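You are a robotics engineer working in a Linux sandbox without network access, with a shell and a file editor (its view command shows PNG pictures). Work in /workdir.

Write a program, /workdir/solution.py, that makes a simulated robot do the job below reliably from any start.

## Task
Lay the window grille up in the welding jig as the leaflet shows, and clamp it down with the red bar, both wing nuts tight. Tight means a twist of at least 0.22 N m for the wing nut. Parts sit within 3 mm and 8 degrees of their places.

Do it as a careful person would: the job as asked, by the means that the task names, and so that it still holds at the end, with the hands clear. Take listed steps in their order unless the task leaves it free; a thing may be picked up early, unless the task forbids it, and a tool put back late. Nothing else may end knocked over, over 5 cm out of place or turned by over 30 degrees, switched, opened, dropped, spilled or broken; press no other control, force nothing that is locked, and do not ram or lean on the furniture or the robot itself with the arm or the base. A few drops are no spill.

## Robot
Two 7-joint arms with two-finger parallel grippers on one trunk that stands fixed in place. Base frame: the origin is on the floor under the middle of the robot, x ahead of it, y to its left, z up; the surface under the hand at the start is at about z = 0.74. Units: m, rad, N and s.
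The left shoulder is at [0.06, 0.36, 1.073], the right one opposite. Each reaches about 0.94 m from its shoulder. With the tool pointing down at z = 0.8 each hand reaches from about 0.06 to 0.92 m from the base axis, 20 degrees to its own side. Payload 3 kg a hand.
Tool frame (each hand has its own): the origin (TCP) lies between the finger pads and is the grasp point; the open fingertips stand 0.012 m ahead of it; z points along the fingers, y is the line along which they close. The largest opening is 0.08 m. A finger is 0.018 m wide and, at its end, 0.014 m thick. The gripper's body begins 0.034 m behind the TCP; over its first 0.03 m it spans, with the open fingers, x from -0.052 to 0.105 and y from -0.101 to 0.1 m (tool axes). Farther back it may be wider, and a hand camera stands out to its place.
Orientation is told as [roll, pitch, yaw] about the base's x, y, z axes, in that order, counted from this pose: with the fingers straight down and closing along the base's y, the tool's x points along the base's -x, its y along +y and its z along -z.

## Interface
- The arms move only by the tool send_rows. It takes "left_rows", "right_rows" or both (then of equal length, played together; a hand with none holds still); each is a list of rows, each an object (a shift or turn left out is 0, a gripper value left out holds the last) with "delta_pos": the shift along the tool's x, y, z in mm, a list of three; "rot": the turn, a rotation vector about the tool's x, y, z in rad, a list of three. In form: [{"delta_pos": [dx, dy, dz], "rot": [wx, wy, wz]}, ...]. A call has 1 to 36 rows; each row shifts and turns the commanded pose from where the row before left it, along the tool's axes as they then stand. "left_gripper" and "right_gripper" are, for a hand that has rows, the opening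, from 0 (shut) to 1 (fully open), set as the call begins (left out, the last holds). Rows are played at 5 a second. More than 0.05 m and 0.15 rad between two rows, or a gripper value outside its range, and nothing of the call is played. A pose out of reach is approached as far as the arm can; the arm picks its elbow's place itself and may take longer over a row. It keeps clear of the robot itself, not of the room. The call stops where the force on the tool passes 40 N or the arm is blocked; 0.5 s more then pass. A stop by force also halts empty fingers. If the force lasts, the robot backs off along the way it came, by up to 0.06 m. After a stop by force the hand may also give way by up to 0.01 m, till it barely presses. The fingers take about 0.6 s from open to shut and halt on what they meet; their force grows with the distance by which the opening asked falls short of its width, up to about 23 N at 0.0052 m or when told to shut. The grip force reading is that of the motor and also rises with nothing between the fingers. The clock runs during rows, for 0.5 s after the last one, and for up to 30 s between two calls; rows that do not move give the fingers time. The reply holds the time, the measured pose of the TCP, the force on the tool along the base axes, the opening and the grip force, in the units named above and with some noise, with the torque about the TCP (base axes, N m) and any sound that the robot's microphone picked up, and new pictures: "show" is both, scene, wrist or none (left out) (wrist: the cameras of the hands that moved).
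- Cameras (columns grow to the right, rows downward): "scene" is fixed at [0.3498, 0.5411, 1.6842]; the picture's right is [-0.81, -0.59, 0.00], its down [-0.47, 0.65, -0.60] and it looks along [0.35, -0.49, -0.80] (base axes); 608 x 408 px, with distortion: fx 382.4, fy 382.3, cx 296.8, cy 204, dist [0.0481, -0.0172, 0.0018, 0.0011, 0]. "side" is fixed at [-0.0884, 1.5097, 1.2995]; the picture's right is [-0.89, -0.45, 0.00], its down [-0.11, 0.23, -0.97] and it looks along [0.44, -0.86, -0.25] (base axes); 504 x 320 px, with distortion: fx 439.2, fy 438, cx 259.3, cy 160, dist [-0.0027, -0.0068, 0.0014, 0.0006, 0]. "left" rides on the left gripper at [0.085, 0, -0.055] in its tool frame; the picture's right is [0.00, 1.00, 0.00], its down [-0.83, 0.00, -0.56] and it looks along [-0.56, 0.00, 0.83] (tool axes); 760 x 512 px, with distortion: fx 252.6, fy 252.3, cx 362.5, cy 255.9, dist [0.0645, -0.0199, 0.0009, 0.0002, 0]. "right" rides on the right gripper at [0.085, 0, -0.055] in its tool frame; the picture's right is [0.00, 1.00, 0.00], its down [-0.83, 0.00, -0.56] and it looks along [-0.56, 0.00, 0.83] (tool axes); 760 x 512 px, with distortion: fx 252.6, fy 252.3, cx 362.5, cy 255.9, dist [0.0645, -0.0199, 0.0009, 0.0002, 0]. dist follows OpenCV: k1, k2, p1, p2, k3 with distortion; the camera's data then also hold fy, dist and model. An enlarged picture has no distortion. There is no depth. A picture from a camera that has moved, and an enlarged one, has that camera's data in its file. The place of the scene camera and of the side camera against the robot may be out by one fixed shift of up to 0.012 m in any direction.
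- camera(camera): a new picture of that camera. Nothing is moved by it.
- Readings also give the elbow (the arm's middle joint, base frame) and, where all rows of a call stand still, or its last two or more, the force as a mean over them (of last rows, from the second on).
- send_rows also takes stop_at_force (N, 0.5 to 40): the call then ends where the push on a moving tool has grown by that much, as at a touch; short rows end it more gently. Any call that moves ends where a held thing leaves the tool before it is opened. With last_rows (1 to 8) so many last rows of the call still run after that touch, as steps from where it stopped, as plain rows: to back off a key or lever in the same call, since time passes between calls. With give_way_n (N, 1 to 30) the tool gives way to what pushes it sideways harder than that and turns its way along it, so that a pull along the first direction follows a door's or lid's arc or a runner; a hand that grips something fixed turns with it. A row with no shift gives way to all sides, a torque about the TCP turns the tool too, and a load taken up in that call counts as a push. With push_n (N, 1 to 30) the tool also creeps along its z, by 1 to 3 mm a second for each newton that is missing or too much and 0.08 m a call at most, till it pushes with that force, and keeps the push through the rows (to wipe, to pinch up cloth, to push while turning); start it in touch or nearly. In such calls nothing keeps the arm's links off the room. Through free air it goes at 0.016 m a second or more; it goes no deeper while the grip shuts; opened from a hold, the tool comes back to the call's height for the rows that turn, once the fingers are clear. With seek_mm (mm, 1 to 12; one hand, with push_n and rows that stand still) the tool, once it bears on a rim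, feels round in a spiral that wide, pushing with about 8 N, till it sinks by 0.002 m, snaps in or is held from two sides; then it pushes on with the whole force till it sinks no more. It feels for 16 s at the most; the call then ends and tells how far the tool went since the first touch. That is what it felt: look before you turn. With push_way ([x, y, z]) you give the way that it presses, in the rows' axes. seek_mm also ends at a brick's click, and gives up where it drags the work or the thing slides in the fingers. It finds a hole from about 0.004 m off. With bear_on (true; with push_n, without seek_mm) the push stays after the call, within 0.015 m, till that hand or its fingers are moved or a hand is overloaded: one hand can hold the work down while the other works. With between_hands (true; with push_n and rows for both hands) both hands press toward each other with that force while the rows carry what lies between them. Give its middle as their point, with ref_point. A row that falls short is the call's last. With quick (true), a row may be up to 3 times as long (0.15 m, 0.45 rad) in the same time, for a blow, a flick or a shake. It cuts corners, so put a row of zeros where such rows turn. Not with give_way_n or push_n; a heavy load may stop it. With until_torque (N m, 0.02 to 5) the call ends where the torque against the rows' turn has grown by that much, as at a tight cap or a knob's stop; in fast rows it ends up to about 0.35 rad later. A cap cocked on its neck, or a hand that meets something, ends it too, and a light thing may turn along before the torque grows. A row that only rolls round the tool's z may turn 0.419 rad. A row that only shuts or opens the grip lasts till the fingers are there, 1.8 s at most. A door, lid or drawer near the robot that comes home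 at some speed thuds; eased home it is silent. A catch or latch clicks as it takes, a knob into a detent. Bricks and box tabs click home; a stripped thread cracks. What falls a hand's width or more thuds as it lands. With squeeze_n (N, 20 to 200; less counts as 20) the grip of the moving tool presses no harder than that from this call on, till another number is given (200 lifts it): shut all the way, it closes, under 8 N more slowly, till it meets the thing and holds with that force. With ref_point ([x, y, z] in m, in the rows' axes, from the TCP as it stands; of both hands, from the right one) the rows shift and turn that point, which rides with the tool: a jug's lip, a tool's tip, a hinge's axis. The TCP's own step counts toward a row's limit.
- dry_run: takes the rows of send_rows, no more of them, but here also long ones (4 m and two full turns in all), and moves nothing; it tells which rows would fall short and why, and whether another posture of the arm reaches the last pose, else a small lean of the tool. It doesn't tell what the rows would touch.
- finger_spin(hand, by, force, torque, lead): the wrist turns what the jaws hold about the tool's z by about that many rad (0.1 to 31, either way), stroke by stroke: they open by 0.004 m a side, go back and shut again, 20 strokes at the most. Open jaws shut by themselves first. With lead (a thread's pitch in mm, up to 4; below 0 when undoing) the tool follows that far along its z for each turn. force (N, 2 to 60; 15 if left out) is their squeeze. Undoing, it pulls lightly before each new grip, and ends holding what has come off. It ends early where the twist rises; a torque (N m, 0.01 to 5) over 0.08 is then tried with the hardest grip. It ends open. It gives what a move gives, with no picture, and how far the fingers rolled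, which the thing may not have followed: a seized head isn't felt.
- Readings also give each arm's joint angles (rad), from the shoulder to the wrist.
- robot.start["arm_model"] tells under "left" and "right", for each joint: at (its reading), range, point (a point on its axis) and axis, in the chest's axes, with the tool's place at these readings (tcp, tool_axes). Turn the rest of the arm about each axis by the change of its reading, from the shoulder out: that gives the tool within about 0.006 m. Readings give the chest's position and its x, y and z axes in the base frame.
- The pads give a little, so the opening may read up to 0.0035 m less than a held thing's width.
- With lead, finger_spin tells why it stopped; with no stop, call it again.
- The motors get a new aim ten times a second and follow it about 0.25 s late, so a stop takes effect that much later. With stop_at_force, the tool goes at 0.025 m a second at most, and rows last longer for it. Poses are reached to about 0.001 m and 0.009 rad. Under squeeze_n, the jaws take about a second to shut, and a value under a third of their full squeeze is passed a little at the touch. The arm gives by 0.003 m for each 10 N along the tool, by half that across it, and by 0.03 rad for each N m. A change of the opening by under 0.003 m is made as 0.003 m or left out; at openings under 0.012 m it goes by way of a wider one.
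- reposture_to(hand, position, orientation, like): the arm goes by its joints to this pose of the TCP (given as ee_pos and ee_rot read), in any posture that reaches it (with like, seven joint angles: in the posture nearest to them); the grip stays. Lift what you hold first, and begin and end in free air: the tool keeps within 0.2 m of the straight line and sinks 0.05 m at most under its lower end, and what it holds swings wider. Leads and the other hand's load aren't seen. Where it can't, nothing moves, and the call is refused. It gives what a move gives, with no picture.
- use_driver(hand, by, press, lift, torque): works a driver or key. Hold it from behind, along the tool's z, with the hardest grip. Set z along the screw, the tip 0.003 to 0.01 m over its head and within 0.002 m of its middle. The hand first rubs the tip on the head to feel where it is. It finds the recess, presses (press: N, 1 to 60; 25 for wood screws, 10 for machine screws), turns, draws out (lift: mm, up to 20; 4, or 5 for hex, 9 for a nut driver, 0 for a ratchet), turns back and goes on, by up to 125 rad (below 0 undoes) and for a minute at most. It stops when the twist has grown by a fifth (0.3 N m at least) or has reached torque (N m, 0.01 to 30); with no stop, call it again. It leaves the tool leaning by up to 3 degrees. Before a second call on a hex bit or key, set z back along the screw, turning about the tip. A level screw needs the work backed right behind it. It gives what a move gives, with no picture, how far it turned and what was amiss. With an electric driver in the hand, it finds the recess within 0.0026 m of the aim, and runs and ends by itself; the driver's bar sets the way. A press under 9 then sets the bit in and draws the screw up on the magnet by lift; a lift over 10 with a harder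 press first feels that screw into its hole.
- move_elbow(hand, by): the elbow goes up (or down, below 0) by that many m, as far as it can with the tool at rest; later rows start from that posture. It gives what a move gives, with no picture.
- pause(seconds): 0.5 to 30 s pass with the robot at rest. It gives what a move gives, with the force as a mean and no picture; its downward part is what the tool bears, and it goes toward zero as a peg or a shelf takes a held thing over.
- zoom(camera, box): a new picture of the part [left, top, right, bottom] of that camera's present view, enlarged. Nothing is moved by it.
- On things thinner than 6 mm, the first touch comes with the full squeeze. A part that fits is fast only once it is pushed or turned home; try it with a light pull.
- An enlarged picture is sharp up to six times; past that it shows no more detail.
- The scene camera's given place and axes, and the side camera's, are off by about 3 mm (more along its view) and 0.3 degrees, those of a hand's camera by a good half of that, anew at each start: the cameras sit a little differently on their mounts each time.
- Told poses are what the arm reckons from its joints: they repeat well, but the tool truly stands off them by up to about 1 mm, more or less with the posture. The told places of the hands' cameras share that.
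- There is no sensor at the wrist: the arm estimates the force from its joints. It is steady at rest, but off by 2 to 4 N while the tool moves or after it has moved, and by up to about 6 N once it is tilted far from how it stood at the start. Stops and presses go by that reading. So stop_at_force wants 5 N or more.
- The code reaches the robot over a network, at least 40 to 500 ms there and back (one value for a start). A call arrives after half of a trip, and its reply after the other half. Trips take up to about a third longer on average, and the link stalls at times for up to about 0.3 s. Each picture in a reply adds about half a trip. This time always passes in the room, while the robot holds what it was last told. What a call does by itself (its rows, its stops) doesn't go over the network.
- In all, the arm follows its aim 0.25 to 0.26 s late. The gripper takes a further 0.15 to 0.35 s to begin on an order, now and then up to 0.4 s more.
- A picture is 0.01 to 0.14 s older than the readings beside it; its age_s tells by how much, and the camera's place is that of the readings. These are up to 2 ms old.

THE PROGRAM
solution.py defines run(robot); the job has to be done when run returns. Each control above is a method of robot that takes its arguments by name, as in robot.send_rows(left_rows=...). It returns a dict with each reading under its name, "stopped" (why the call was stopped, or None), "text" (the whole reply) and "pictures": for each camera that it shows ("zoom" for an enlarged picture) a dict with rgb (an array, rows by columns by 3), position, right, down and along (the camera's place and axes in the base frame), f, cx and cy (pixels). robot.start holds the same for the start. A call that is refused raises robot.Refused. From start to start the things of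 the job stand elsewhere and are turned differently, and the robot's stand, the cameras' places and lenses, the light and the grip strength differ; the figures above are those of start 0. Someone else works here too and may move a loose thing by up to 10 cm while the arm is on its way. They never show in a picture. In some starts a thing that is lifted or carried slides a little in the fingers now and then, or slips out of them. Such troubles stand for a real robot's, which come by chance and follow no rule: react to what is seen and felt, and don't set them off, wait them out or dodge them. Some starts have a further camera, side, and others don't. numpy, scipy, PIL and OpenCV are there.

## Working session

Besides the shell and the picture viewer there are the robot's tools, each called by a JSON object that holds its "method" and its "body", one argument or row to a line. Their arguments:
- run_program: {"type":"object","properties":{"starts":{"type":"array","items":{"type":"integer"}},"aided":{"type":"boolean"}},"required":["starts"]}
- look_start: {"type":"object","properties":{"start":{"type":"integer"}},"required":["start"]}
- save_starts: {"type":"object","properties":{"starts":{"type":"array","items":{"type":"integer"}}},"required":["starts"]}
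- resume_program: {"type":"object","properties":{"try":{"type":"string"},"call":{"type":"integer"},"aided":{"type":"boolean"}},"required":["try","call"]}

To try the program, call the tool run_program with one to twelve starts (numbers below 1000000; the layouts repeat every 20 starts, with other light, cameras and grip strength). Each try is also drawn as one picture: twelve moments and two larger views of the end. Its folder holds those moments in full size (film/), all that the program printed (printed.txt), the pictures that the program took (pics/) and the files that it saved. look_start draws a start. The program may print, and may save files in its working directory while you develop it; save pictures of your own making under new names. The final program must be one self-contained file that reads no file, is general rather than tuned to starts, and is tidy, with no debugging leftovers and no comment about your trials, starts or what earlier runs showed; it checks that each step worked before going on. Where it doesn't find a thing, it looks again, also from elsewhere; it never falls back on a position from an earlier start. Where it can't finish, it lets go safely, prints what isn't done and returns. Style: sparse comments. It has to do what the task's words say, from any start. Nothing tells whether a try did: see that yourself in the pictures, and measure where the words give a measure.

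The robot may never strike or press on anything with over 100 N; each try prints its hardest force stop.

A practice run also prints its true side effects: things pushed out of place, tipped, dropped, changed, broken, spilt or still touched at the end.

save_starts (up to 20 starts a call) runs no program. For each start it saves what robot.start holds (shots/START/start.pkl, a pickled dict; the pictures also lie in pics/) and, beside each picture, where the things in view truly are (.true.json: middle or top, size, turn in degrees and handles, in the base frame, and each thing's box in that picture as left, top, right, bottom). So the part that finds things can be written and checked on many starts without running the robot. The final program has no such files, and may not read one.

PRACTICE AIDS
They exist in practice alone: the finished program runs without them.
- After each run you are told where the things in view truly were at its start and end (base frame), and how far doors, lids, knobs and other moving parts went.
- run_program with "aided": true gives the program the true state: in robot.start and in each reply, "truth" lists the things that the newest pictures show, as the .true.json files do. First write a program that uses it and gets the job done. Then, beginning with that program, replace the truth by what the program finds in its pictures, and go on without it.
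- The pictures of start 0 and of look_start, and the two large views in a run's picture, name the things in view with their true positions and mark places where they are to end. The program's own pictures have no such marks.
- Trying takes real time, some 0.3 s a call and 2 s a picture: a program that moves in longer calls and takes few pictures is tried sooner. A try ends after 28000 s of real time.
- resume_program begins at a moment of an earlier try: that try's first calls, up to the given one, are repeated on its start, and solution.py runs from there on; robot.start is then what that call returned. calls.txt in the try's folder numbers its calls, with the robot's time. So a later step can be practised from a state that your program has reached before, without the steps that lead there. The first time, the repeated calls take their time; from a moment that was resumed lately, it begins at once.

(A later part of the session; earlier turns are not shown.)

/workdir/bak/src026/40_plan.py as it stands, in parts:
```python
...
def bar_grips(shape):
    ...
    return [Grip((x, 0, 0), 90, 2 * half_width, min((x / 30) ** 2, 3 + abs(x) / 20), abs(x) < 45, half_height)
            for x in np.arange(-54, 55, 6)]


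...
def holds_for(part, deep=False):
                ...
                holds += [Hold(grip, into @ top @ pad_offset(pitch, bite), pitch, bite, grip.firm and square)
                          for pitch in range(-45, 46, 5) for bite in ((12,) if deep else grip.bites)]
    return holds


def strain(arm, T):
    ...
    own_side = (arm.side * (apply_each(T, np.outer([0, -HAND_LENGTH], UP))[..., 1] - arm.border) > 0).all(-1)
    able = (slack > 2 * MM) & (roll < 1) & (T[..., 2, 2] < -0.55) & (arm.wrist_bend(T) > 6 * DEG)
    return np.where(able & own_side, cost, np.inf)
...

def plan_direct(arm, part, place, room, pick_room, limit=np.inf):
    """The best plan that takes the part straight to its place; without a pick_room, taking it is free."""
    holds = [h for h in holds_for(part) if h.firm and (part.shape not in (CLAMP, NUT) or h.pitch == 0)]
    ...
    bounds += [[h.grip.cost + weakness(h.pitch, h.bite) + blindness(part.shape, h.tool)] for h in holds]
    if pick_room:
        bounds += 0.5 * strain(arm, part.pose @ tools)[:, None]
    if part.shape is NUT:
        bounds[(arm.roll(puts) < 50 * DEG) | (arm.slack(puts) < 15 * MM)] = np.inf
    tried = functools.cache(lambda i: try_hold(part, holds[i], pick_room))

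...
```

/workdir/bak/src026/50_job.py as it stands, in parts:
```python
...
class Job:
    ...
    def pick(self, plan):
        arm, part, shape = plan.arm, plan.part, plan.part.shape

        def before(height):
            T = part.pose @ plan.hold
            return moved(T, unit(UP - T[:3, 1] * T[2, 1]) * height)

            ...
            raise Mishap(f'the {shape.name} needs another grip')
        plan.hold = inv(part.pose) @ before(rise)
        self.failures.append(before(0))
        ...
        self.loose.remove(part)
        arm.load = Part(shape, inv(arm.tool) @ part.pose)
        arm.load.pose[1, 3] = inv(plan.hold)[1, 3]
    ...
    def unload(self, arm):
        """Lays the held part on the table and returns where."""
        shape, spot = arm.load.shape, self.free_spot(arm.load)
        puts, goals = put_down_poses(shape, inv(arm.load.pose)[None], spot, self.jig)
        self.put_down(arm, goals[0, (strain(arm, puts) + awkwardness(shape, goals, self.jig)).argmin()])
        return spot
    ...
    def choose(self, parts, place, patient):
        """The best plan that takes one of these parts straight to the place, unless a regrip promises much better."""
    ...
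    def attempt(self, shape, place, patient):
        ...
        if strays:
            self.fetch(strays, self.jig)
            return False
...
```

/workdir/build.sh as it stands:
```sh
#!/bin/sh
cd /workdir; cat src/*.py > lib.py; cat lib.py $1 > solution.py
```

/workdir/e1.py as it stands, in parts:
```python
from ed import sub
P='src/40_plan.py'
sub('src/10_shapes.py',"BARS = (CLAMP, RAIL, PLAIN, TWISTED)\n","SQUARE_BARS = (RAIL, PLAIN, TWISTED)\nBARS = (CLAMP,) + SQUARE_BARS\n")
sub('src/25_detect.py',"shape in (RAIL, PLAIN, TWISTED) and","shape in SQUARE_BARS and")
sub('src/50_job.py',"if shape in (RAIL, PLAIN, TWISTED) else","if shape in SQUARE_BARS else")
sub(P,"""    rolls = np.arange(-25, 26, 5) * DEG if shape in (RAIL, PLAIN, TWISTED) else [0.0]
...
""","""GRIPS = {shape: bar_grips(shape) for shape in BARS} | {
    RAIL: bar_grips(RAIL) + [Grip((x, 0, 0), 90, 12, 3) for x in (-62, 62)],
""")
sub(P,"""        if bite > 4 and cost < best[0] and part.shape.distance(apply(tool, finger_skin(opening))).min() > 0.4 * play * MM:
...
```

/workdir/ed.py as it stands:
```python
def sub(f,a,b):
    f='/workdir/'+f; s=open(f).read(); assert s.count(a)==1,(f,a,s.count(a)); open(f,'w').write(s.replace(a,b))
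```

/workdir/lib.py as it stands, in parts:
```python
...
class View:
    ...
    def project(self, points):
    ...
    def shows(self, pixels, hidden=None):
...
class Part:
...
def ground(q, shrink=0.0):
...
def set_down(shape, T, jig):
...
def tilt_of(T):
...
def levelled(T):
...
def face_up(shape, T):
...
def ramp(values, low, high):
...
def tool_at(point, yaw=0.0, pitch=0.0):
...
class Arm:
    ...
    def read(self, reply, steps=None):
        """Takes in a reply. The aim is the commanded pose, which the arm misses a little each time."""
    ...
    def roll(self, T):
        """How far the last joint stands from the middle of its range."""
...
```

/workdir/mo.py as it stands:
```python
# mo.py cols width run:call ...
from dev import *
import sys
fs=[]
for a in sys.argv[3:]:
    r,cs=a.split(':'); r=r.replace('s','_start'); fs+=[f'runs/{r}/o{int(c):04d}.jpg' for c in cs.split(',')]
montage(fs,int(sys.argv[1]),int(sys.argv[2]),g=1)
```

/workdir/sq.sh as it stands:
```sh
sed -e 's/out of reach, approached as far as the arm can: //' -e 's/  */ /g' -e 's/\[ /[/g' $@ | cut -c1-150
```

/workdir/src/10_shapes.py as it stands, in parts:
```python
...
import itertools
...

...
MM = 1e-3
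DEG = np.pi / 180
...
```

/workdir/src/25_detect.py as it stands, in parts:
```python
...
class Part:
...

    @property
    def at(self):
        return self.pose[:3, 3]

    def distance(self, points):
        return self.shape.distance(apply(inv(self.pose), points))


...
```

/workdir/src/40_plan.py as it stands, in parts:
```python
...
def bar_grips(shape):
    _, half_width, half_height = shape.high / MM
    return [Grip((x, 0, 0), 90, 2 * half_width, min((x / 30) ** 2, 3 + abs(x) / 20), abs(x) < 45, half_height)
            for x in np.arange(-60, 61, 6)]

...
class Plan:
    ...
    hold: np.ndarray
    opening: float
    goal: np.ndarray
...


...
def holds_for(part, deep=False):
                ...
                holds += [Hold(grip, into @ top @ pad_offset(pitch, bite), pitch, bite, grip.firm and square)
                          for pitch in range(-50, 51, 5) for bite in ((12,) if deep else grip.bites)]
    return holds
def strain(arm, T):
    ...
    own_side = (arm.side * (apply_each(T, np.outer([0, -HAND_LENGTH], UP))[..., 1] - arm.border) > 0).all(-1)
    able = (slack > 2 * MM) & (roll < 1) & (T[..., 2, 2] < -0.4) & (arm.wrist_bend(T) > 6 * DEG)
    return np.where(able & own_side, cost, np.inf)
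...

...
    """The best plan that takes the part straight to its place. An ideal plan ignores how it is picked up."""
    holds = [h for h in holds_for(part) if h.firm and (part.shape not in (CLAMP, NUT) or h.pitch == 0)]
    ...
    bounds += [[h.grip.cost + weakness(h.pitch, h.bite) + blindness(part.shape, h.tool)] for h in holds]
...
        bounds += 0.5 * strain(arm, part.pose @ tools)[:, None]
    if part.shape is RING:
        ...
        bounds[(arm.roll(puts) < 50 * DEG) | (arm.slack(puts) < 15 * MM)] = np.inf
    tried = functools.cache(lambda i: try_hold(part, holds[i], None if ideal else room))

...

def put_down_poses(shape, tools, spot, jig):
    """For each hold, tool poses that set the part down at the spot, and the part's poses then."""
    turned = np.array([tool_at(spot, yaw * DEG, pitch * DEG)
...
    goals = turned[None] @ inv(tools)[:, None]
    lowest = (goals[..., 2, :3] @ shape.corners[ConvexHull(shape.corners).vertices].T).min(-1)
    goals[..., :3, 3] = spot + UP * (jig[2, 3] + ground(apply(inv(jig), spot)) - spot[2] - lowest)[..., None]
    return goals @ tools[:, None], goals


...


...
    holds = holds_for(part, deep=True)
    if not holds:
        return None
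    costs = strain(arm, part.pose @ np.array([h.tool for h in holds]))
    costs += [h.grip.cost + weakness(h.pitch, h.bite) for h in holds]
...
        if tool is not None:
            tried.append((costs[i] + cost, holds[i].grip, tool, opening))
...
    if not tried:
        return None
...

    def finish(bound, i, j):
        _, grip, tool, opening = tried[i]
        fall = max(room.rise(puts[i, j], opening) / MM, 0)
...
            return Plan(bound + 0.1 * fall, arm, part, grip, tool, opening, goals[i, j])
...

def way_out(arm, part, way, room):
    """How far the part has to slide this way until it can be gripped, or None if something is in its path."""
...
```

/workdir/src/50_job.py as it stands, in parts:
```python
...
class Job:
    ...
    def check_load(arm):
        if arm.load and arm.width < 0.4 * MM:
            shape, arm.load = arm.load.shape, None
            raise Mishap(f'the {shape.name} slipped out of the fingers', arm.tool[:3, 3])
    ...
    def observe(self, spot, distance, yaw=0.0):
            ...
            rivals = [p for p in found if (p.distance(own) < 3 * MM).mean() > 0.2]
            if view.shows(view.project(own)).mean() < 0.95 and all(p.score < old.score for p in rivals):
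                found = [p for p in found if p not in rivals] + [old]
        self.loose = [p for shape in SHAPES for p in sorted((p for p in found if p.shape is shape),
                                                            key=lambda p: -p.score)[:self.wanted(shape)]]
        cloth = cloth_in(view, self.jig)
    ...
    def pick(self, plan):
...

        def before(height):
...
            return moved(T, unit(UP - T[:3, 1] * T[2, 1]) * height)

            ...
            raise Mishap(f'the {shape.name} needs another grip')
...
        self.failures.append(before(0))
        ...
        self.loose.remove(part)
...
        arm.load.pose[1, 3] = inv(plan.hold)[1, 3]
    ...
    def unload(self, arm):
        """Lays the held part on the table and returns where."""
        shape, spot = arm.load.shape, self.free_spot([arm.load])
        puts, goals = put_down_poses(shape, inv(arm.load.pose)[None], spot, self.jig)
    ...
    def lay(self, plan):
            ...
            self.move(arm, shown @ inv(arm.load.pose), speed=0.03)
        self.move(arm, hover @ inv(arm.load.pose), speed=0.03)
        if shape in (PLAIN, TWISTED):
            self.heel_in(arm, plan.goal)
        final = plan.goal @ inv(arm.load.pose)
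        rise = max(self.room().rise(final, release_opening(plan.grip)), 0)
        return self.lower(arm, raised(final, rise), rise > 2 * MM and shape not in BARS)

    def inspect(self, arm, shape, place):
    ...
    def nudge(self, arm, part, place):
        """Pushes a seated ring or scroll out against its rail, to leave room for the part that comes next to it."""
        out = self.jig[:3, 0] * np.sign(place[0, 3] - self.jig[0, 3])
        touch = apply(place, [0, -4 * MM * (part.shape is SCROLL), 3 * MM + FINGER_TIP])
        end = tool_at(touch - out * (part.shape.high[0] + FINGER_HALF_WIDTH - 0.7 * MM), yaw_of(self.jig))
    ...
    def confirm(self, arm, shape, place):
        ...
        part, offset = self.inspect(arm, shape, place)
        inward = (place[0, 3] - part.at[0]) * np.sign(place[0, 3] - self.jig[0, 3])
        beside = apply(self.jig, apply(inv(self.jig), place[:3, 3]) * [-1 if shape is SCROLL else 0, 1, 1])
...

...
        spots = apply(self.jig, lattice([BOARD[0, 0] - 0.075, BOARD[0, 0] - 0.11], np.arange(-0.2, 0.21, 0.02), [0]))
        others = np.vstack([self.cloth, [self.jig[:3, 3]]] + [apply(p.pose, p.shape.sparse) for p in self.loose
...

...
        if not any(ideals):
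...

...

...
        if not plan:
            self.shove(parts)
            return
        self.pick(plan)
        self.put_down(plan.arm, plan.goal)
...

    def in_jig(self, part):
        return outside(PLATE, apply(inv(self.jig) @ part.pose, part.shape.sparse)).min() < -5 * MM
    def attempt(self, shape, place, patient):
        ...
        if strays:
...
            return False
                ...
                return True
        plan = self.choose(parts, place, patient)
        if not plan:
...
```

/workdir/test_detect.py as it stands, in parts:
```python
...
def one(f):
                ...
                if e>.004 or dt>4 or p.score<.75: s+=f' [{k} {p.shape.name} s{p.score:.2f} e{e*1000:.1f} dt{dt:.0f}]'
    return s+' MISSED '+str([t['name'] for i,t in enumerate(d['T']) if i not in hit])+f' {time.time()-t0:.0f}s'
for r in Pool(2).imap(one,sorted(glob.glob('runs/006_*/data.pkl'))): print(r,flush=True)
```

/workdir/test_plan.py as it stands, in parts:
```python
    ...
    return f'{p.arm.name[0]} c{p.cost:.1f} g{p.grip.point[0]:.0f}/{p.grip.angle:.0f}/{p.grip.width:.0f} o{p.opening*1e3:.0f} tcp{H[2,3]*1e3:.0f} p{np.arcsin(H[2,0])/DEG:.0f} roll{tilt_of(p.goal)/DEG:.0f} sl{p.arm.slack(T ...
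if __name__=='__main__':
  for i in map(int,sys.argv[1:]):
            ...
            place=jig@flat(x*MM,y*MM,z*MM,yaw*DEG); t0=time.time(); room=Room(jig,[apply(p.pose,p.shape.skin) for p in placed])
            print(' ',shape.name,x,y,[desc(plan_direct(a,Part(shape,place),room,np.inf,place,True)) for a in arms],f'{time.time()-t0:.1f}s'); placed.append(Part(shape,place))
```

```bash
cd /workdir && cat > e2.py <<'E'
from ed import sub
P='src/40_plan.py'; J='src/50_job.py'
sub(P,"    RAIL: bar_grips(RAIL) + [Grip((x, 0, 0), 90, 12, 3) for x in (-62, 62)],\n","")
sub(P,"np.arange(-54, 55, 6)","np.arange(-60, 61, 6)")
sub(P,"""    opening: float
    goal: np.ndarray
""","""    opening: float
    goal: np.ndarray
    askew: float = 0.0
""")
sub(P,"(T[..., 2, 2] < -0.55)","(T[..., 2, 2] < -0.4)")
sub(P,"for pitch in range(-45, 46, 5) for bite","for pitch in range(-50, 51, 5) for bite")
sub(P,"def plan_direct(arm, part, place, room, pick_room, limit=np.inf):\n    \"\"\"The best plan that takes the part straight to its place; without a pick_room, taking it is free.\"\"\"",
"def plan_direct(arm, part, room, limit, place, ideal=False):\n    \"\"\"The best plan that takes the part straight to its place. An ideal plan ignores how it is picked up.\"\"\"")
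sub(P,"    if pick_room:\n","    if not ideal:\n")
sub(P,"try_hold(part, holds[i], pick_room))","try_hold(part, holds[i], None if ideal else room))")
s=open(P).read(); a=s.index('def put_down_poses'); b=s.index('def way_out')
s=s[:a]+'''def put_down_poses(shape, tools, spot, jig):
    """For each hold, tool poses that set the part down at the spot, and the part's poses then."""
    turned = np.array([tool_at(spot, yaw * DEG, pitch * DEG)
                       for yaw in range(0, 360, 20) for pitch in range(-65, 66, 5)])
    goals = turned[None] @ inv(tools)[:, None]
    lowest = (goals[..., 2, :3] @ shape.corners[ConvexHull(shape.corners).vertices].T).min(-1)
    goals[..., :3, 3] = spot + UP * (jig[2, 3] + ground(apply(inv(jig), spot)) - spot[2] - lowest)[..., None]
    return goals @ tools[:, None], goals


def awkwardness(shape, goals):
    """A cost for leaving the part tilted, most of all so far that it topples, or a bar across the table."""
    tilt = np.arccos(np.clip(goals[..., 2, 2] if shape is NUT else np.abs(goals[..., 2, 2]), -1, 1)) / DEG
    return tilt / 15 + 12 * ramp(tilt, 30, 55) + 8 * (shape in BARS) * (1 - np.abs(goals[..., 1, 0]))


def plan_fetch(arm, part, room, limit, spot, onward):
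    """The best plan that lays the part at a free spot. onward lists the cost of taking it from there, by its yaw."""
    holds = holds_for(part, deep=True)
    if not holds:
        return None
    costs = strain(arm, part.pose @ np.array([h.tool for h in holds]))
    costs += [h.grip.cost + weakness(h.pitch, h.bite) for h in holds]
    tried, pitches = [], collections.Counter()
    for i in np.argsort(costs)[:min((costs < limit).sum(), 900)]:
        cost, tool, opening = try_hold(part, holds[i], room) if pitches[holds[i].pitch] < 6 else (0, None, 0)
        if tool is not None:
            tried.append((costs[i] + cost, holds[i].grip, tool, opening))
            pitches[holds[i].pitch] += 1
    if not tried:
        return None
    puts, goals = put_down_poses(part.shape, np.array([t[2] for t in tried]), spot, inv(room.into))
    bounds = strain(arm, puts) + awkwardness(part.shape, goals) + [[t[0]] for t in tried]
    bounds += np.interp(np.arctan2(goals[..., 1, 0], goals[..., 0, 0]),
                        np.linspace(0, 2 * np.pi, len(onward), endpoint=False), onward, period=2 * np.pi)

    def finish(bound, i, j):
        _, grip, tool, opening = tried[i]
        fall = max(room.rise(puts[i, j], opening) / MM, 0)
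        if fall < (20 if part.shape is NUT else 6):
            return Plan(bound + 0.1 * fall, arm, part, grip, tool, opening, goals[i, j])

    return cheapest(bounds, finish, limit)


def best_plan(planner, arms, parts, room_for, limit=np.inf):
    """The best plan for any arm and part. A square bar turns to fit the jaws, so they may take it askew."""
    best = None
    for part in parts:
        room, square = room_for([part]), part.shape in SQUARE_BARS
        for askew, face, arm in itertools.product((0, 15, -15, 28, -28) if square else (0,),
                                                  (0, 90, -90) if square else (0,), arms):
            turned, extra = part.pose @ pose(turn=((askew + face) * DEG, 0, 0)), abs(askew) / 7
            if face == 0 or tilt_of(turned) < 50 * DEG:
                plan = planner(arm, Part(part.shape, turned), room, limit - extra)
                if plan:
                    limit = plan.cost + extra
                    best = replace(plan, cost=limit, part=part, askew=(askew + face) * DEG)
    return best


'''+s[b:]
open(P,'w').write(s)
sub('src/10_shapes.py',"from dataclasses import dataclass","from dataclasses import dataclass, replace")
sub(J,"""        arm, part, shape = plan.arm, plan.part, plan.part.shape

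        def before(height):
            T = part.pose @ plan.hold
""","""        arm, part, shape, askew = plan.arm, plan.part, plan.part.shape, pose(turn=(plan.askew, 0, 0))

        def before(height):
            T = part.pose @ askew @ plan.hold
""")
sub(J,"plan.hold = inv(part.pose) @ before(rise)","plan.hold = inv(part.pose @ askew) @ before(rise)")
sub(J,"arm.load = Part(shape, inv(arm.tool) @ part.pose)","arm.load = Part(shape, inv(arm.tool) @ part.pose @ askew)")
sub(J,"awkwardness(shape, goals, self.jig)","awkwardness(shape, goals)")
sub(J,"self.free_spot(arm.load)","self.free_spot([arm.load])")
s=open(J).read(); a=s.index('    def free_spot'); b=s.index('    def in_jig')
s=s[:a]+'''    def free_spot(self, parts):
        """A spot for one of these parts on the bare table before the board, where both hands reach."""
        spots = apply(self.jig, lattice([BOARD[0, 0] - 0.075, BOARD[0, 0] - 0.11], np.arange(-0.2, 0.21, 0.02), [0]))
        others = np.vstack([self.cloth, [self.jig[:3, 3]]] + [apply(p.pose, p.shape.sparse) for p in self.loose
                                                              if [p] != parts])
        clear = norm(spots[:, None, :2] - others[:, :2]).min(1) - parts[0].shape.radius
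        return spots[(np.minimum(clear, 0.07) - 0.1 * np.abs(spots[:, 1]) + 0.1 * spots[:, 0]).argmax()]

    def direct(self, parts, place, allowance):
        """The best plan straight to the place, unless it costs that much more than one with an ideal grip."""
        planner = functools.partial(plan_direct, place=place)
        room = self.room(without=self.loose)
        ideals = [planner(arm, Part(parts[0].shape, place), room, np.inf, ideal=True) for arm in self.arms]
        if not any(ideals):
            raise Unfinished(f'the place of a {parts[0].shape.name} cannot be reached')
        return best_plan(planner, self.arms, parts, self.room, min(p.cost for p in ideals if p) + allowance)

    def detour(self, parts, place=None):
        """The best plan that moves one of these parts to where it is easier to take to the place."""
        shape, spot, onward = parts[0].shape, self.free_spot(parts), [0]
        if place is not None and shape in (SCROLL, SPEAR):
            lying = [set_down(shape, pose(spot) @ S, self.jig) for S in turns(12)]
            plans = [self.direct([Part(shape, T)], place, 3) for T in lying]
            onward = np.array([plan.cost if plan else 12 for plan in plans])
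            onward = (onward + np.roll(onward, 1) + np.roll(onward, -1)) / 3
        return best_plan(functools.partial(plan_fetch, spot=spot, onward=onward), self.arms, parts, self.room)

    def fetch(self, parts, place=None):
        plan = self.detour(parts, place)
        if not plan:
            self.shove(parts)
            return
        self.pick(plan)
        self.put_down(plan.arm, plan.goal)
        self.observe(plan.goal[:3, 3], 0.2 + plan.part.shape.radius)

'''+s[b:]
open(J,'w').write(s)
sub(J,"self.fetch(strays, self.jig)","self.fetch(strays[:1])")
sub('test_plan.py',"plan_direct(a,Part(shape,place),place,room,None)","plan_direct(a,Part(shape,place),room,np.inf,place,True)")
E
python e2.py && cat > mock.py <<'E'
# planning-only run from a saved state: mock.py 026s47:17 [first step]
from test_plan import *
def load(f):
    d=pickle.load(open(f,'rb')); N={s.name:s for s in SHAPES}; j=Job.__new__(Job); j.jig,j.cloth,j.failures=d['jig'],d['cloth'],[]; j.arms=arms
    for a in arms: a.border=j.jig[1,3]-.2*a.side
    j.loose,j.placed=([Part(N[e[0]],e[1],e[2]) for e in d[k]] for k in ('loose','placed')); return j
def fall(j,p): return max(j.room([p.part]).rise(p.goal@p.hold,release_opening(p.grip)),0)*1e3
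if __name__=='__main__':
 for arg in sys.argv[1:]:
  r,n=arg.split(':'); j=load(f"runs/{r.replace('s','_start')}/state{n}.pkl"); print('==',arg,len(j.loose))
  for shape,place in j.open_places():
    t0=time.time(); out=[]
    for k in range(5):
        parts=[p for p in j.loose if p.shape is shape]
        if not parts: out.append('MISSING'); break
        parts=[p for p in parts if j.in_jig(p)] or parts
        p=j.direct(parts,place,1.5 if k<2 else 6)
        if p: out.append(desc(p)+f' f{fall(j,p):.0f}'+(f' askew{p.askew/DEG:.0f}' if p.askew else '')); j.loose.remove(p.part); break
        p=j.detour(parts,place)
        if not p:
            sh=[(*s,q) for q in parts for a in arms for s in plan_shoves(a,q,j.room([q]))]
            if not sh: out.append('STUCK'); break
            _,a,b,q=min(sh,key=lambda s:s[0]); q.pose=moved(q.pose,(b-a)[:3,3]); out.append('shove'); continue
        out.append(f'[t{tilt_of(p.part.pose)/DEG:.0f} '+desc(p)+f' f{fall(j,p):.0f}'+(f' askew{p.askew/DEG:.0f}' if p.askew else '')+']')
        p.part.pose=set_down(shape,levelled(face_up(shape,p.goal)),j.jig)
    else: out.append('LOOP')
    j.placed.append(Part(shape,place))
    if len(out)>1 or not p or p.cost>2.7 or time.time()-t0>5: print(' ',shape.name[:6],' '.join(out),f'{time.time()-t0:.0f}s')
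E
export OMP_NUM_THREADS=1 OPENBLAS_NUM_THREADS=1 && sh build.sh && (python mock.py 026s49:17 026s49:57 026s53:17 > /tmp/a.txt 2>&1 & python mock.py 026s56:17 025s44:17 025s46:17 > /tmp/b.txt 2>&1; wait; cat /tmp/a.txt /tmp/b.txt)
```

```text
== 026s49:17 18
  long r l c7.0 g-30/90/12 o24 tcp9 p-15 roll17 sl3 f7 1s
  plain  [t0 l c0.1 g0/90/12 o24 tcp7 p-0 roll0 sl215 f0] r c0.5 g18/90/12 o24 tcp8 p10 roll0 sl49 f0 2s
  plain  shove l c0.5 g-18/90/12 o24 tcp8 p10 roll0 sl31 f0 2s
  scroll [t0 r c3.4 g0/90/52 o64 tcp12 p-25 roll0 sl222 f0] l c1.5 g0/90/52 o64 tcp13 p-5 roll0 sl13 f7 1s
  scroll [t12 r c5.7 g8/133/3 o11 tcp16 p-40 roll5 sl205 f1] l c0.8 g0/0/16 o19 tcp7 p0 roll0 sl69 f0 2s
  spear  [t34 r c5.1 g0/0/40 o52 tcp10 p25 roll0 sl113 f0] l c3.3 g0/59/21 o33 tcp10 p40 roll0 sl6 f4 1s
  wing n [t0 r c0.0 g0/0/40 o52 tcp13 p-0 roll0 sl199 f0] l c0.0 g0/0/40 o52 tcp13 p0 roll0 sl62 f0 0s
== 026s49:57 17
  long r [t44 r c5.7 g-12/90/12 o20 tcp14 p-15 roll0 sl205 f0 askew28] r c5.2 g-30/90/12 o24 tcp9 p-15 roll10 sl2 f7 1s
  plain  [t0 l c0.1 g0/90/12 o24 tcp7 p0 roll0 sl215 f0] r c0.5 g18/90/12 o24 tcp8 p10 roll0 sl49 f0 1s
  scroll STUCK 2s
  scroll STUCK 2s
  ring STUCK 1s
  spear  [t34 r c5.1 g0/0/40 o52 tcp10 p25 roll0 sl113 f0] l c3.3 g0/59/21 o33 tcp10 p40 roll0 sl6 f4 1s
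  wing n [t0 r c0.0 g0/0/40 o52 tcp13 p-0 roll0 sl199 f0] l c0.0 g0/0/40 o52 tcp13 p0 roll0 sl62 f0 0s
== 026s53:17 18
  long r l c2.8 g24/90/12 o24 tcp9 p-15 roll5 sl14 f7 0s
  long r shove l c1.3 g-18/90/12 o24 tcp8 p10 roll0 sl112 f5 3s
  scroll [t15 r c2.6 g0/90/52 o64 tcp11 p-32 roll12 sl240 f0] r c0.8 g0/0/16 o19 tcp7 p0 roll0 sl77 f0 2s
  wing n [t123 r c17.0 g0/0/40 o52 tcp6 p57 roll68 sl74 f2] l c0.0 g0/0/40 o52 tcp13 p0 roll0 sl108 f0 0s
== 026s56:17 18
  long r l c4.9 g-24/90/12 o24 tcp9 p-15 roll12 sl9 f8 1s
  scroll [t0 r c1.8 g0/90/52 o64 tcp10 p-25 roll0 sl219 f0] l c0.8 g0/0/16 o19 tcp7 p-5 roll0 sl20 f0 2s
  scroll [t0 r c2.5 g0/90/52 o64 tcp10 p30 roll0 sl200 f0] l c0.8 g0/0/16 o19 tcp7 p0 roll0 sl91 f0 2s
  spear  [t0 r c3.0 g0/59/21 o33 tcp7 p-0 roll0 sl194 f0] r c3.0 g0/121/21 o33 tcp13 p35 roll0 sl4 f0 1s
  spear  [t40 r c4.2 g0/0/40 o52 tcp8 p39 roll8 sl49 f0] l c2.3 g0/59/21 o33 tcp13 p30 roll0 sl14 f3 1s
  wing n [t0 r c0.3 g0/0/40 o52 tcp17 p-5 roll0 sl208 f0] l c0.0 g0/0/40 o52 tcp13 p0 roll0 sl79 f0 0s
== 025s44:17 18
  wing n [t123 r c17.1 g0/0/40 o52 tcp6 p57 roll68 sl104 f2] l c0.0 g0/0/40 o52 tcp13 p0 roll0 sl188 f0 0s
== 025s46:17 18
  long r l c5.1 g-24/90/12 o24 tcp9 p-15 roll12 sl7 f8 0s
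  scroll [t0 r c1.7 g0/90/52 o64 tcp10 p25 roll0 sl100 f0] l c0.8 g0/0/16 o19 tcp7 p-5 roll0 sl17 f0 2s
  spear  [t0 r c3.2 g0/59/21 o33 tcp7 p-0 roll0 sl192 f0] r c3.2 g0/121/21 o33 tcp10 p40 roll0 sl7 f4 1s
  spear  [t0 r c3.3 g0/0/40 o52 tcp7 p-0 roll0 sl192 f0] l c2.3 g0/59/21 o33 tcp13 p35 roll0 sl18 f0 1s
  wing n [t0 r c0.3 g0/0/40 o52 tcp17 p0 roll0 sl194 f0] l c0.0 g0/0/40 o52 tcp13 p-0 roll0 sl77 f0 0s
```

```bash
cd /workdir && cat > t.py <<'E'
from mock import *
j=load('runs/026_start53/state362.pkl'); part=[p for p in j.loose if p.shape is NUT][0]; room=j.room([part]); print(part.at,tilt_of(part.pose)/DEG, part.pose[:3,2], j.free_spot([part]))
for h in holds_for(part,True):
    if h.grip.width==40 and h.pitch%10==0:
        c,t,o=try_hold(part,h,room); print(h.pitch,f'{strain(arms[1],part.pose@h.tool):.1f} w{weakness(h.pitch,12):.1f} c{c:.1f} rise{room.rise(part.pose@h.tool,.052)*1e3:.1f}',end=' ')
        if t is not None:
            puts,goals=put_down_poses(NUT,t[None],j.free_spot([part]),j.jig); b=(strain(arms[1],puts)+awkwardness(NUT,goals))[0]
            r={}
            for k in np.argsort(b)[:np.isfinite(b).sum()]:
                tl=round(tilt_of(goals[0,k])/DEG)
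                if tl<60: r[tl]=min(r.get(tl,99),round(room.rise(puts[0,k],o)*1e3))
            print(r,end='')
        print()
E
export OMP_NUM_THREADS=1 OPENBLAS_NUM_THREADS=1; python t.py;  awk '/== 17 wing/{p=1} p' runs/026_start53/log.txt | ./sq.sh | head -24
```

```text
[ 0.62462682 -0.48112907  0.74924006] 122.59585243914971 [-0.12078597 -0.83378804 -0.5387098 ] [ 0.48969026 -0.00561654  0.75486771]
-50 0.2 w3.0 cinf rise57.8 
-40 0.2 w1.9 cinf rise37.6 
-30 0.2 w1.0 cinf rise16.9 
-20 0.2 w0.4 c0.6 rise5.2 {}
-10 0.2 w0.1 c0.5 rise5.1 {}
0 0.2 w0.0 c0.3 rise5.0 {58: 65}
10 0.2 w0.1 c0.5 rise5.1 {48: 64, 53: 56, 58: 47}
20 0.2 w0.4 cinf rise1872.6 
30 0.2 w1.0 cinf rise1920.2 
40 0.2 w1.9 cinf rise1965.5 
50 0.2 w3.0 cinf rise1985.6 
-50 0.0 w3.0 cinf rise2056.1 
-40 0.0 w1.9 cinf rise2043.6 
-30 0.0 w1.0 cinf rise2022.9 
-20 0.0 w0.4 cinf rise2002.1 
-10 0.0 w0.1 cinf rise1982.1 
0 0.0 w0.0 c0.3 rise5.0 {58: 13}
10 0.0 w0.1 c0.5 rise5.1 {}
20 0.0 w0.4 c0.6 rise5.2 {}
30 0.0 w1.0 c0.6 rise5.2 {}
40 0.0 w1.9 c0.6 rise5.2 {}
50 0.0 w3.0 cinf rise14.6 
#362 == 17 wing nut cpu68
 #362 pick r c5.0 at[624.6 -481.1 749.2] t123 g0/0/40 o52 tcp6 p57 roll68 sl74 to [489.7 -5.6]
 #364 again 0.95 [0.1 -0.1 0.7][0.7 -0.5 -0.2] 
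 #367 grip 39.2
 #374 observe wi73/t123
 #374 pick r c4.5 at[488.3 -15.8 749.1] t123 g0/0/40 o52 tcp6 p67 roll58 sl72 to [489.7 -5.6]
 #376 again 0.95 [0.8 -0.2 1. ][2.4 -0.5 -1.4] 
 #379 grip 39.1
 #386 observe wi75/t123
 #386 pick r c4.5 at[487.2 -18.2 748.9] t123 g0/0/40 o52 tcp6 p67 roll58 sl72 to [489.7 -5.6]
 #388 again 0.95 [0.7 -0. 1.2][2.5 -0.6 -1.3] 
 #391 grip 39.1
 #398 observe wi74/t123
 #398 pick r c4.5 at[487. -18.3 748.8] t123 g0/0/40 o52 tcp5 p67 roll58 sl72 to [489.7 -5.6]
 #400 again 0.97 [0.3 -0.2 1.2][2.4 -0.2 -0.7] 
 #403 grip 39.1
 #410 observe wi72/t123
 #410 pick r c4.5 at[487.1 -18.7 748.9] t123 g0/0/40 o52 tcp5 p67 roll58 sl72 to [489.7 -5.6]
 #412 again 0.96 [0.3 -0.3 1.2][1.9 -0.2 -0.8] 
 #415 grip 39.2
 #422 observe wi74/t123
 #422 pick r c4.5 at[487.5 -18. 749. ] t123 g0/0/40 o52 tcp6 p67 roll58 sl72 to [489.7 -5.6]
 #424 again 0.96 [0.7 -0.3 1.2][2.1 -0.5 -1.1] 
 #427 grip 39.2
```

```bash
cd /workdir && cat > t.py <<'E'
from mock import *
j=load('runs/026_start53/state584.pkl'); part=[p for p in j.loose if p.shape is NUT][0]; T=part.pose
for y in range(0,360,30):
    part.pose=moved(T,turn=(0,0,y*DEG)); t0=time.time(); p=j.detour([part]); A,B=part.pose@p.hold,p.goal@p.hold
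    print(y,part.pose[:2,2].round(1),desc(p),f'f{fall(j,p):.0f} pick{np.arcsin(A[2,0])/DEG:.0f} put{np.arcsin(B[2,0])/DEG:.0f} {time.time()-t0:.1f}s',B[:3,2].round(1))
E
export OMP_NUM_THREADS=1 OPENBLAS_NUM_THREADS=1; python t.py; python mo.py 2 600 026s53:376,374
```

```text
0 [-0.1 -0.8] l c9.0 g0/0/40 o52 tcp6 p-73 roll33 sl227 f18 pick50 put-40 0.6s [ 0.5  0.4 -0.8]
30 [ 0.3 -0.8] r c5.2 g0/0/40 o52 tcp5 p87 roll28 sl144 f14 pick-30 put65 0.1s [ 0.5 -0.8 -0.4]
60 [ 0.7 -0.5] r c8.5 g0/0/40 o52 tcp6 p77 roll38 sl146 f12 pick-20 put65 0.1s [ 0.5 -0.8 -0.4]
90 [ 0.8 -0.1] r c11.0 g0/0/40 o52 tcp5 p72 roll43 sl146 f12 pick-15 put65 0.1s [ 0.5 -0.8 -0.4]
120 [0.8 0.3] l c10.9 g0/0/40 o52 tcp5 p72 roll43 sl30 f12 pick-15 put65 0.1s [-0.2  0.9 -0.4]
150 [0.5 0.7] l c6.3 g0/0/40 o52 tcp5 p82 roll33 sl27 f13 pick-25 put65 0.1s [-0.2  0.9 -0.4]
180 [0.1 0.8] l c8.4 g0/0/40 o52 tcp6 p77 roll38 sl29 f12 pick-20 put65 0.1s [-0.2  0.9 -0.4]
210 [-0.3  0.8] r c9.0 g0/0/40 o52 tcp6 p-73 roll33 sl235 f18 pick50 put-40 0.1s [ 0.5 -0.4 -0.8]
240 [-0.7  0.5] r c5.3 g0/0/40 o52 tcp5 p87 roll28 sl144 f14 pick-30 put65 0.1s [ 0.5 -0.8 -0.4]
270 [-0.8  0.1] l c13.5 g0/0/40 o52 tcp5 p67 roll48 sl31 f12 pick-10 put65 0.1s [-0.2  0.9 -0.4]
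300 [-0.8 -0.3] l c5.3 g0/0/40 o52 tcp5 p87 roll28 sl25 f14 pick-30 put65 0.1s [-0.2  0.9 -0.4]
330 [-0.5 -0.7] l c5.4 g0/0/40 o52 tcp5 p87 roll28 sl25 f14 pick-30 put65 0.1s [-0.2  0.9 -0.4]
```

View /workdir/v/a.png

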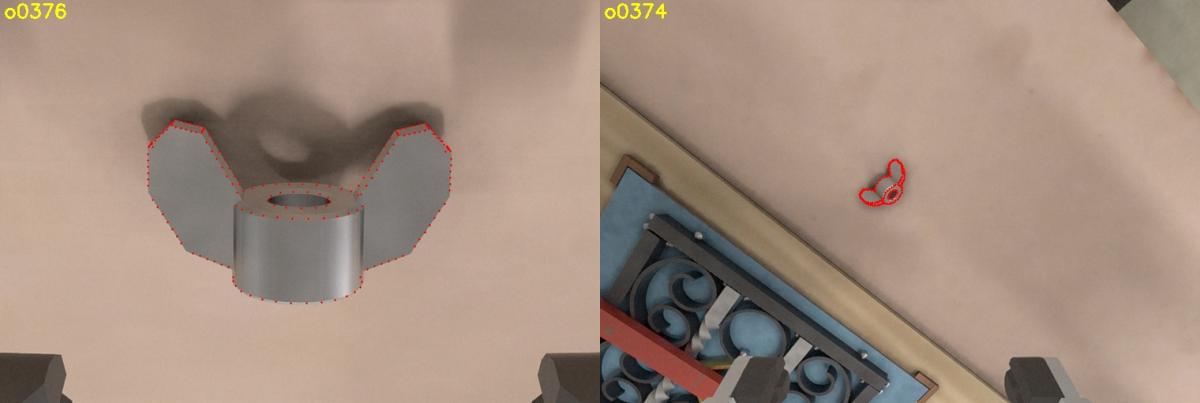

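```bash
cd /workdir && cat > e3.py <<'E'
from ed import sub
P='src/40_plan.py'; J='src/50_job.py'
sub(J,"""            onward = np.array([plan.cost if plan else 12 for plan in plans])
            onward = (onward + np.roll(onward, 1) + np.roll(onward, -1)) / 3
        return best_plan(functools.partial(plan_fetch, spot=spot, onward=onward), self.arms, parts, self.room)
""","""            onward = [plan.cost if plan else 12 for plan in plans]
        elif shape is NUT and tilt_of(parts[0].pose) > 60 * DEG:
            lying = [set_down(shape, pose(spot) @ S @ pose(-parts[0].at) @ parts[0].pose, self.jig) for S in turns(12)]
            plans = [best([Part(shape, T)], onward, lambda _: self.room(parts)) for T in lying]
            onward = [0.3 * plan.cost if plan else 6 for plan in plans]
        return best(parts, (onward + np.roll(onward, 1) + np.roll(onward, -1)) / 3, self.room)
""")
sub(J,"""        shape, spot, onward = parts[0].shape, self.free_spot(parts), [0]
""","""        shape, spot, onward = parts[0].shape, self.free_spot(parts), [0]

        def best(candidates, costs, room_for):
            return best_plan(functools.partial(plan_fetch, spot=spot, onward=costs), self.arms, candidates, room_for)

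""")
sub(J,"""    def direct(self, parts, place, allowance):""","""    def direct(self, parts, place, allowance, gone=()):""")
sub(J,"""        return best_plan(planner, self.arms, parts, self.room, min(p.cost for p in ideals if p) + allowance)""",
"""        return best_plan(planner, self.arms, parts, lambda taken: self.room([*taken, *gone]),
                         min(plan.cost for plan in ideals if plan) + allowance)""")
sub(J,"self.direct([Part(shape, T)], place, 3)","self.direct([Part(shape, T)], place, 3, parts)")
sub(J,"self.choose(parts, place, patient)","self.direct(parts, place, 1.2 if patient else 6)")
sub(P,"""    return [Grip((x, 0, 0), 90, 2 * half_width, min((x / 30) ** 2, 3 + abs(x) / 20), abs(x) < 45, half_height)
            for x""","""    bites = (12, 10) if shape is RAIL else (12,)
    return [Grip((x, 0, 0), 90, 2 * half_width, min((x / 30) ** 2, 3 + abs(x) / 20), abs(x) < 45, half_height, bites)
            for x""")
# entry
sub(J,"""        self.move(arm, hover @ inv(arm.load.pose), speed=0.03)
        if shape in (PLAIN, TWISTED):
            self.heel_in(arm, plan.goal)
        final = plan.goal @ inv(arm.load.pose)
        rise = max(self.room().rise(final, release_opening(plan.grip)), 0)
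        return self.lower(arm, raised(final, rise), rise > 2 * MM and shape not in BARS)
""","""        held = inv(arm.load.pose)
        off_rail = self.outward(plan.goal) * {RING: -1.8 * MM, SPEAR: 1.8 * MM}.get(shape, 0)
        rise = max(self.room().rise(plan.goal @ held, release_opening(plan.grip)), 0)
        final = raised(plan.goal @ held, rise)
        self.move(arm, moved(hover, off_rail) @ held, speed=0.03)
        if shape is RING:
            return self.lower(arm, moved(final, off_rail), True) and arm.go(final, speed=0.01, stop_at_force=12)
        if shape in (PLAIN, TWISTED):
            self.heel_in(arm, plan.goal)
        if shape is SPEAR:
            over_pins = raised(plan.goal @ held, 9 * MM)
            arm.go(moved(over_pins, off_rail), over_pins, speed=0.01, stop_at_force=15)
        return self.lower(arm, final, rise > 2 * MM and shape not in BARS)

    def outward(self, place):
        return self.jig[:3, 0] * np.sign(place[0, 3] - self.jig[0, 3])
""")
sub(J,"        out = self.jig[:3, 0] * np.sign(place[0, 3] - self.jig[0, 3])\n","        out = self.outward(place)\n")
sub(J,"inward = (place[0, 3] - part.at[0]) * np.sign(place[0, 3] - self.jig[0, 3])","inward = (place[:3, 3] - part.at) @ self.outward(place)")
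# observe
sub(J,"""            if view.shows(view.project(own)).mean() < 0.95 and all(p.score < old.score for p in rivals):""",
"""            aside = view.shows(view.project(own)).mean() < 0.95 or norm(old.at - spot) > 0.6 * distance
            if aside and all(p.merit < old.merit for p in rivals):""")
sub(J,"key=lambda p: -p.score)[:self.wanted(shape)]]","key=lambda p: -p.merit)[:self.wanted(shape)]]")
sub('src/25_detect.py',"""    def distance(self, points):
        return self.shape""","""    @property
    def merit(self):
        \"\"\"A part seen aslant is more easily mistaken.\"\"\"
        return self.score - 0.6 * (1 - unit(self.view.eye - self.at)[2]) if self.view else 0.0

    def distance(self, points):
        return self.shape""")
sub(J,"        if arm.load and arm.width < 0.4 * MM:\n","        if arm.load and (arm.width < 0.4 * MM or 'left the tool' in (arm.reply['stopped'] or '')):\n")
E
python e3.py && cat x_dev.py - > x_test.py <<'E'
def run(robot):
    j=Job(Spy(robot)); j.survey(); dump(f'state{Spy.n}',state(j))
    for k in range(4):
        n=[p for p in j.loose if p.shape is NUT and tilt_of(p.pose)>1]
        if not n: break
        try: j.fetch(n)
        except Mishap as e: print(e)
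    print('DONE',k)
E
sh build.sh x_test.py; export OMP_NUM_THREADS=1 OPENBLAS_NUM_THREADS=1; python mock.py 026s49:17 026s53:362 026s56:545
```

```text
== 026s49:17 18
  long r [t0 l c0.1 g0/90/12 o24 tcp7 p-0 roll0 sl225 f0] r c4.6 g-24/90/12 o24 tcp9 p-15 roll12 sl8 f7 2s
  plain  [t0 l c0.1 g0/90/12 o24 tcp7 p-0 roll0 sl215 f0] r c0.5 g18/90/12 o24 tcp8 p10 roll0 sl49 f0 2s
  plain  shove l c0.5 g-18/90/12 o24 tcp8 p10 roll0 sl31 f0 2s
  scroll [t0 r c3.4 g0/90/52 o64 tcp12 p-25 roll0 sl222 f0] l c1.5 g0/90/52 o64 tcp13 p-5 roll0 sl13 f7 1s
  scroll [t12 r c5.7 g8/133/3 o11 tcp16 p-40 roll5 sl205 f1] l c0.8 g0/0/16 o19 tcp7 p0 roll0 sl69 f0 1s
  spear  [t34 r c5.1 g0/0/40 o52 tcp10 p25 roll0 sl113 f0] l c3.3 g0/59/21 o33 tcp10 p40 roll0 sl6 f4 1s
  wing n [t0 r c0.0 g0/0/40 o52 tcp13 p-0 roll0 sl199 f0] l c0.0 g0/0/40 o52 tcp13 p0 roll0 sl62 f0 0s
== 026s53:362 1
  wing n [t123 r c19.0 g0/0/40 o52 tcp6 p57 roll68 sl74 f2] l c0.0 g0/0/40 o52 tcp13 p0 roll0 sl108 f0 1s
== 026s56:545 5
  spear  [t0 l c3.0 g0/59/21 o33 tcp7 p0 roll0 sl252 f0] r c3.0 g0/121/21 o33 tcp13 p35 roll0 sl4 f0 1s
  spear  [t40 r c4.2 g0/0/40 o52 tcp8 p39 roll8 sl49 f0] l c2.3 g0/59/21 o33 tcp13 p30 roll0 sl14 f3 1s
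  wing n [t0 r c0.3 g0/0/40 o52 tcp17 p-5 roll0 sl208 f0] l c0.0 g0/0/40 o52 tcp13 p0 roll0 sl79 f0 0s
```

{"method": "run_program", "body": {
  "starts": [53,44],
  "aided": true
}}

```text
start 53: the program ran to its end; ended at 119 s after 41 calls; force stops 0; side effects: none; picture: runs/027_start53/film.png
truly, at the start (base frame, m): long rail middle [0.718, 0.425, 0.746], turned 92.0 degrees; long rail middle [0.725, 0.337, 0.756], turned -90.0 degrees; plain bar middle [0.725, 0.229, 0.756], turned -90.0 degrees; plain bar middle [0.789, 0.27, 0.756], turned -92.0 degrees; twisted bar middle [0.725, 0.157, 0.756], turned -90.0 degrees; twisted bar middle [0.725, 0.193, 0.756], turned -90.0 degrees; iron scroll middle [0.823, -0.235, 0.756], turned -90.0 degrees; iron scroll middle [0.823, -0.321, 0.756], turned -90.0 degrees; iron scroll middle [0.888, -0.423, 0.755], turned 126.0 degrees; iron scroll middle [0.709, -0.235, 0.756], turned -90.0 degrees; iron ring middle [0.71, -0.332, 0.756], turned 84.0 degrees; iron ring middle [0.757, -0.461, 0.754], turned 84.0 degrees; brass diamond middle [0.467, -0.148, 0.746], turned -63.0 degrees; brass spear tip middle [0.606, -0.355, 0.756], turned -177.0 degrees; brass spear tip middle [0.551, -0.304, 0.75], turned 41.0 degrees; clamp bar middle [0.725, 0.377, 0.754], turned -90.0 degrees
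truly, at the end (base frame, m): long rail middle [0.718, 0.425, 0.746], turned 92.0 degrees; long rail middle [0.725, 0.337, 0.756], turned -90.0 degrees; plain bar middle [0.725, 0.229, 0.756], turned -90.0 degrees; plain bar middle [0.789, 0.27, 0.756], turned -92.0 degrees; twisted bar middle [0.725, 0.157, 0.756], turned -90.0 degrees; twisted bar middle [0.725, 0.193, 0.756], turned -90.0 degrees; iron scroll middle [0.823, -0.235, 0.756], turned -90.0 degrees; iron scroll middle [0.823, -0.321, 0.756], turned -90.0 degrees; iron scroll middle [0.888, -0.423, 0.755], turned 126.0 degrees; iron scroll middle [0.709, -0.235, 0.756], turned -90.0 degrees; iron ring middle [0.71, -0.332, 0.756], turned 84.0 degrees; iron ring middle [0.757, -0.461, 0.754], turned 84.0 degrees; brass diamond middle [0.467, -0.148, 0.746], turned -63.0 degrees; brass spear tip middle [0.606, -0.355, 0.756], turned -177.0 degrees; brass spear tip middle [0.551, -0.304, 0.75], turned 41.0 degrees; clamp bar middle [0.725, 0.377, 0.754], turned -90.0 degrees
DONE 2

start 44: the program ran to its end; ended at 82 s after 30 calls; force stops 0; side effects: none; picture: runs/027_start44/film.png
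truly, at the start (base frame, m): long rail middle [0.675, 0.401, 0.756], turned -90.0 degrees; long rail middle [0.675, 0.437, 0.756], turned -90.0 degrees; plain bar middle [0.735, 0.325, 0.756], turned -90.0 degrees; plain bar middle [0.647, 0.364, 0.756], turned 89.0 degrees; twisted bar middle [0.675, 0.257, 0.756], turned -90.0 degrees; twisted bar middle [0.675, 0.293, 0.756], turned -90.0 degrees; iron scroll middle [0.773, -0.135, 0.756], turned -90.0 degrees; iron scroll middle [0.811, -0.223, 0.756], turned 57.0 degrees; iron scroll middle [0.819, -0.363, 0.754], turned -65.0 degrees; iron scroll middle [0.666, -0.121, 0.756], turned 93.0 degrees; iron ring middle [0.673, -0.221, 0.756], turned -90.0 degrees; iron ring middle [0.664, -0.336, 0.756], turned -51.0 degrees; brass diamond middle [0.461, -0.049, 0.746], turned -118.0 degrees; brass spear tip middle [0.504, -0.224, 0.752], turned 61.0 degrees; brass spear tip middle [0.596, -0.231, 0.756], turned 98.0 degrees; clamp bar middle [0.675, 0.477, 0.754], turned -90.0 degrees
truly, at the end (base frame, m): long rail middle [0.675, 0.401, 0.756], turned -90.0 degrees; long rail middle [0.675, 0.437, 0.756], turned -90.0 degrees; plain bar middle [0.735, 0.325, 0.756], turned -90.0 degrees; plain bar middle [0.647, 0.364, 0.756], turned 89.0 degrees; twisted bar middle [0.675, 0.257, 0.756], turned -90.0 degrees; twisted bar middle [0.675, 0.293, 0.756], turned -90.0 degrees; iron scroll middle [0.773, -0.135, 0.756], turned -90.0 degrees; iron scroll middle [0.811, -0.223, 0.756], turned 57.0 degrees; iron scroll middle [0.819, -0.363, 0.754], turned -65.0 degrees; iron scroll middle [0.666, -0.121, 0.756], turned 93.0 degrees; iron ring middle [0.673, -0.221, 0.756], turned -90.0 degrees; iron ring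 middle [0.664, -0.336, 0.756], turned -51.0 degrees; brass diamond middle [0.461, -0.049, 0.746], turned -118.0 degrees; brass spear tip middle [0.504, -0.224, 0.752], turned 61.0 degrees; brass spear tip middle [0.596, -0.231, 0.756], turned 98.0 degrees; clamp bar middle [0.675, 0.477, 0.754], turned -90.0 degrees
DONE 1
```

```bash
cd /workdir; ./sq.sh runs/027_start*/log.txt
```

```text
 #12 observe cl91 lo98 lo98 pl94 pl83 tw97 tw93
 #15 observe cl91 lo98 lo98 pl94 pl83 tw97 tw93 ri68 ri66 di86 sp89/t26 sp89 wi73/t123 wi66
 #17 observe cl91 lo98 lo98 pl94 pl83 tw97 tw93 sc88 sc87 sc84 sc82/t14 ri85 ri80 di86 sp89/t26 sp85 wi73/t123 wi66
 #17 pick r c19.3 at[521.2 -378.2 748.8] t123 g0/0/40 o52 tcp6 p57 roll68 sl76 to [438.4 74.3]
 #19 again 0.93 [-0.3 -0.2 1.1][1.1 0.3 0.9] 
 #22 grip 39.3
 #30 observe cl91 lo98 lo98 pl94 pl83 tw97 tw93 sc88 sc87 sc84 sc82/t14 ri85 ri80 di95 sp89/t26 sp85 wi66
DONE 1
 #12 observe cl87 lo97 lo78 pl93 pl73 tw87 tw87
 #15 observe cl87 lo97 lo78 pl93 pl73 tw87 tw87 ri70 di94 sp96/t26 sp83 wi79 wi77/t123
 #17 observe cl87 lo97 lo78 pl93 pl73 tw87 tw87 sc92 sc94 sc90 sc85/t15 ri95 ri94/t16 di94 sp96/t26 sp83 wi79 wi77/t123
 #17 pick r c19.1 at[625.2 -481.6 748.8] t123 g0/0/40 o52 tcp6 p57 roll68 sl116 to [489.7 -5.6]
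 #19 again 0.94 [-0.1 0.5 1.2][0.7 -0.8 1.1] 
 #22 grip 39.2
 #29 observe cl87 lo97 lo78 pl93 pl73 tw87 tw87 sc92 sc94 sc90 sc85/t15 ri95 ri94/t16 di94 sp96/t26 sp83 wi79 wi75/t123
 #29 pick r c10.7 at[491.2 -16.7 749. ] t123 g0/0/40 o52 tcp6 p77 roll38 sl146 to [489.7 -5.6]
 #31 again 0.95 [0.4 0.3 1.3][2.6 0.3 -1.9] 
 #34 grip 39.1
 #41 observe cl87 lo97 lo78 pl93 pl73 tw87 tw87 sc92 sc94 sc90 sc85/t15 ri95 ri94/t16 di94 sp96/t26 sp83 wi85 wi79
DONE 2
```

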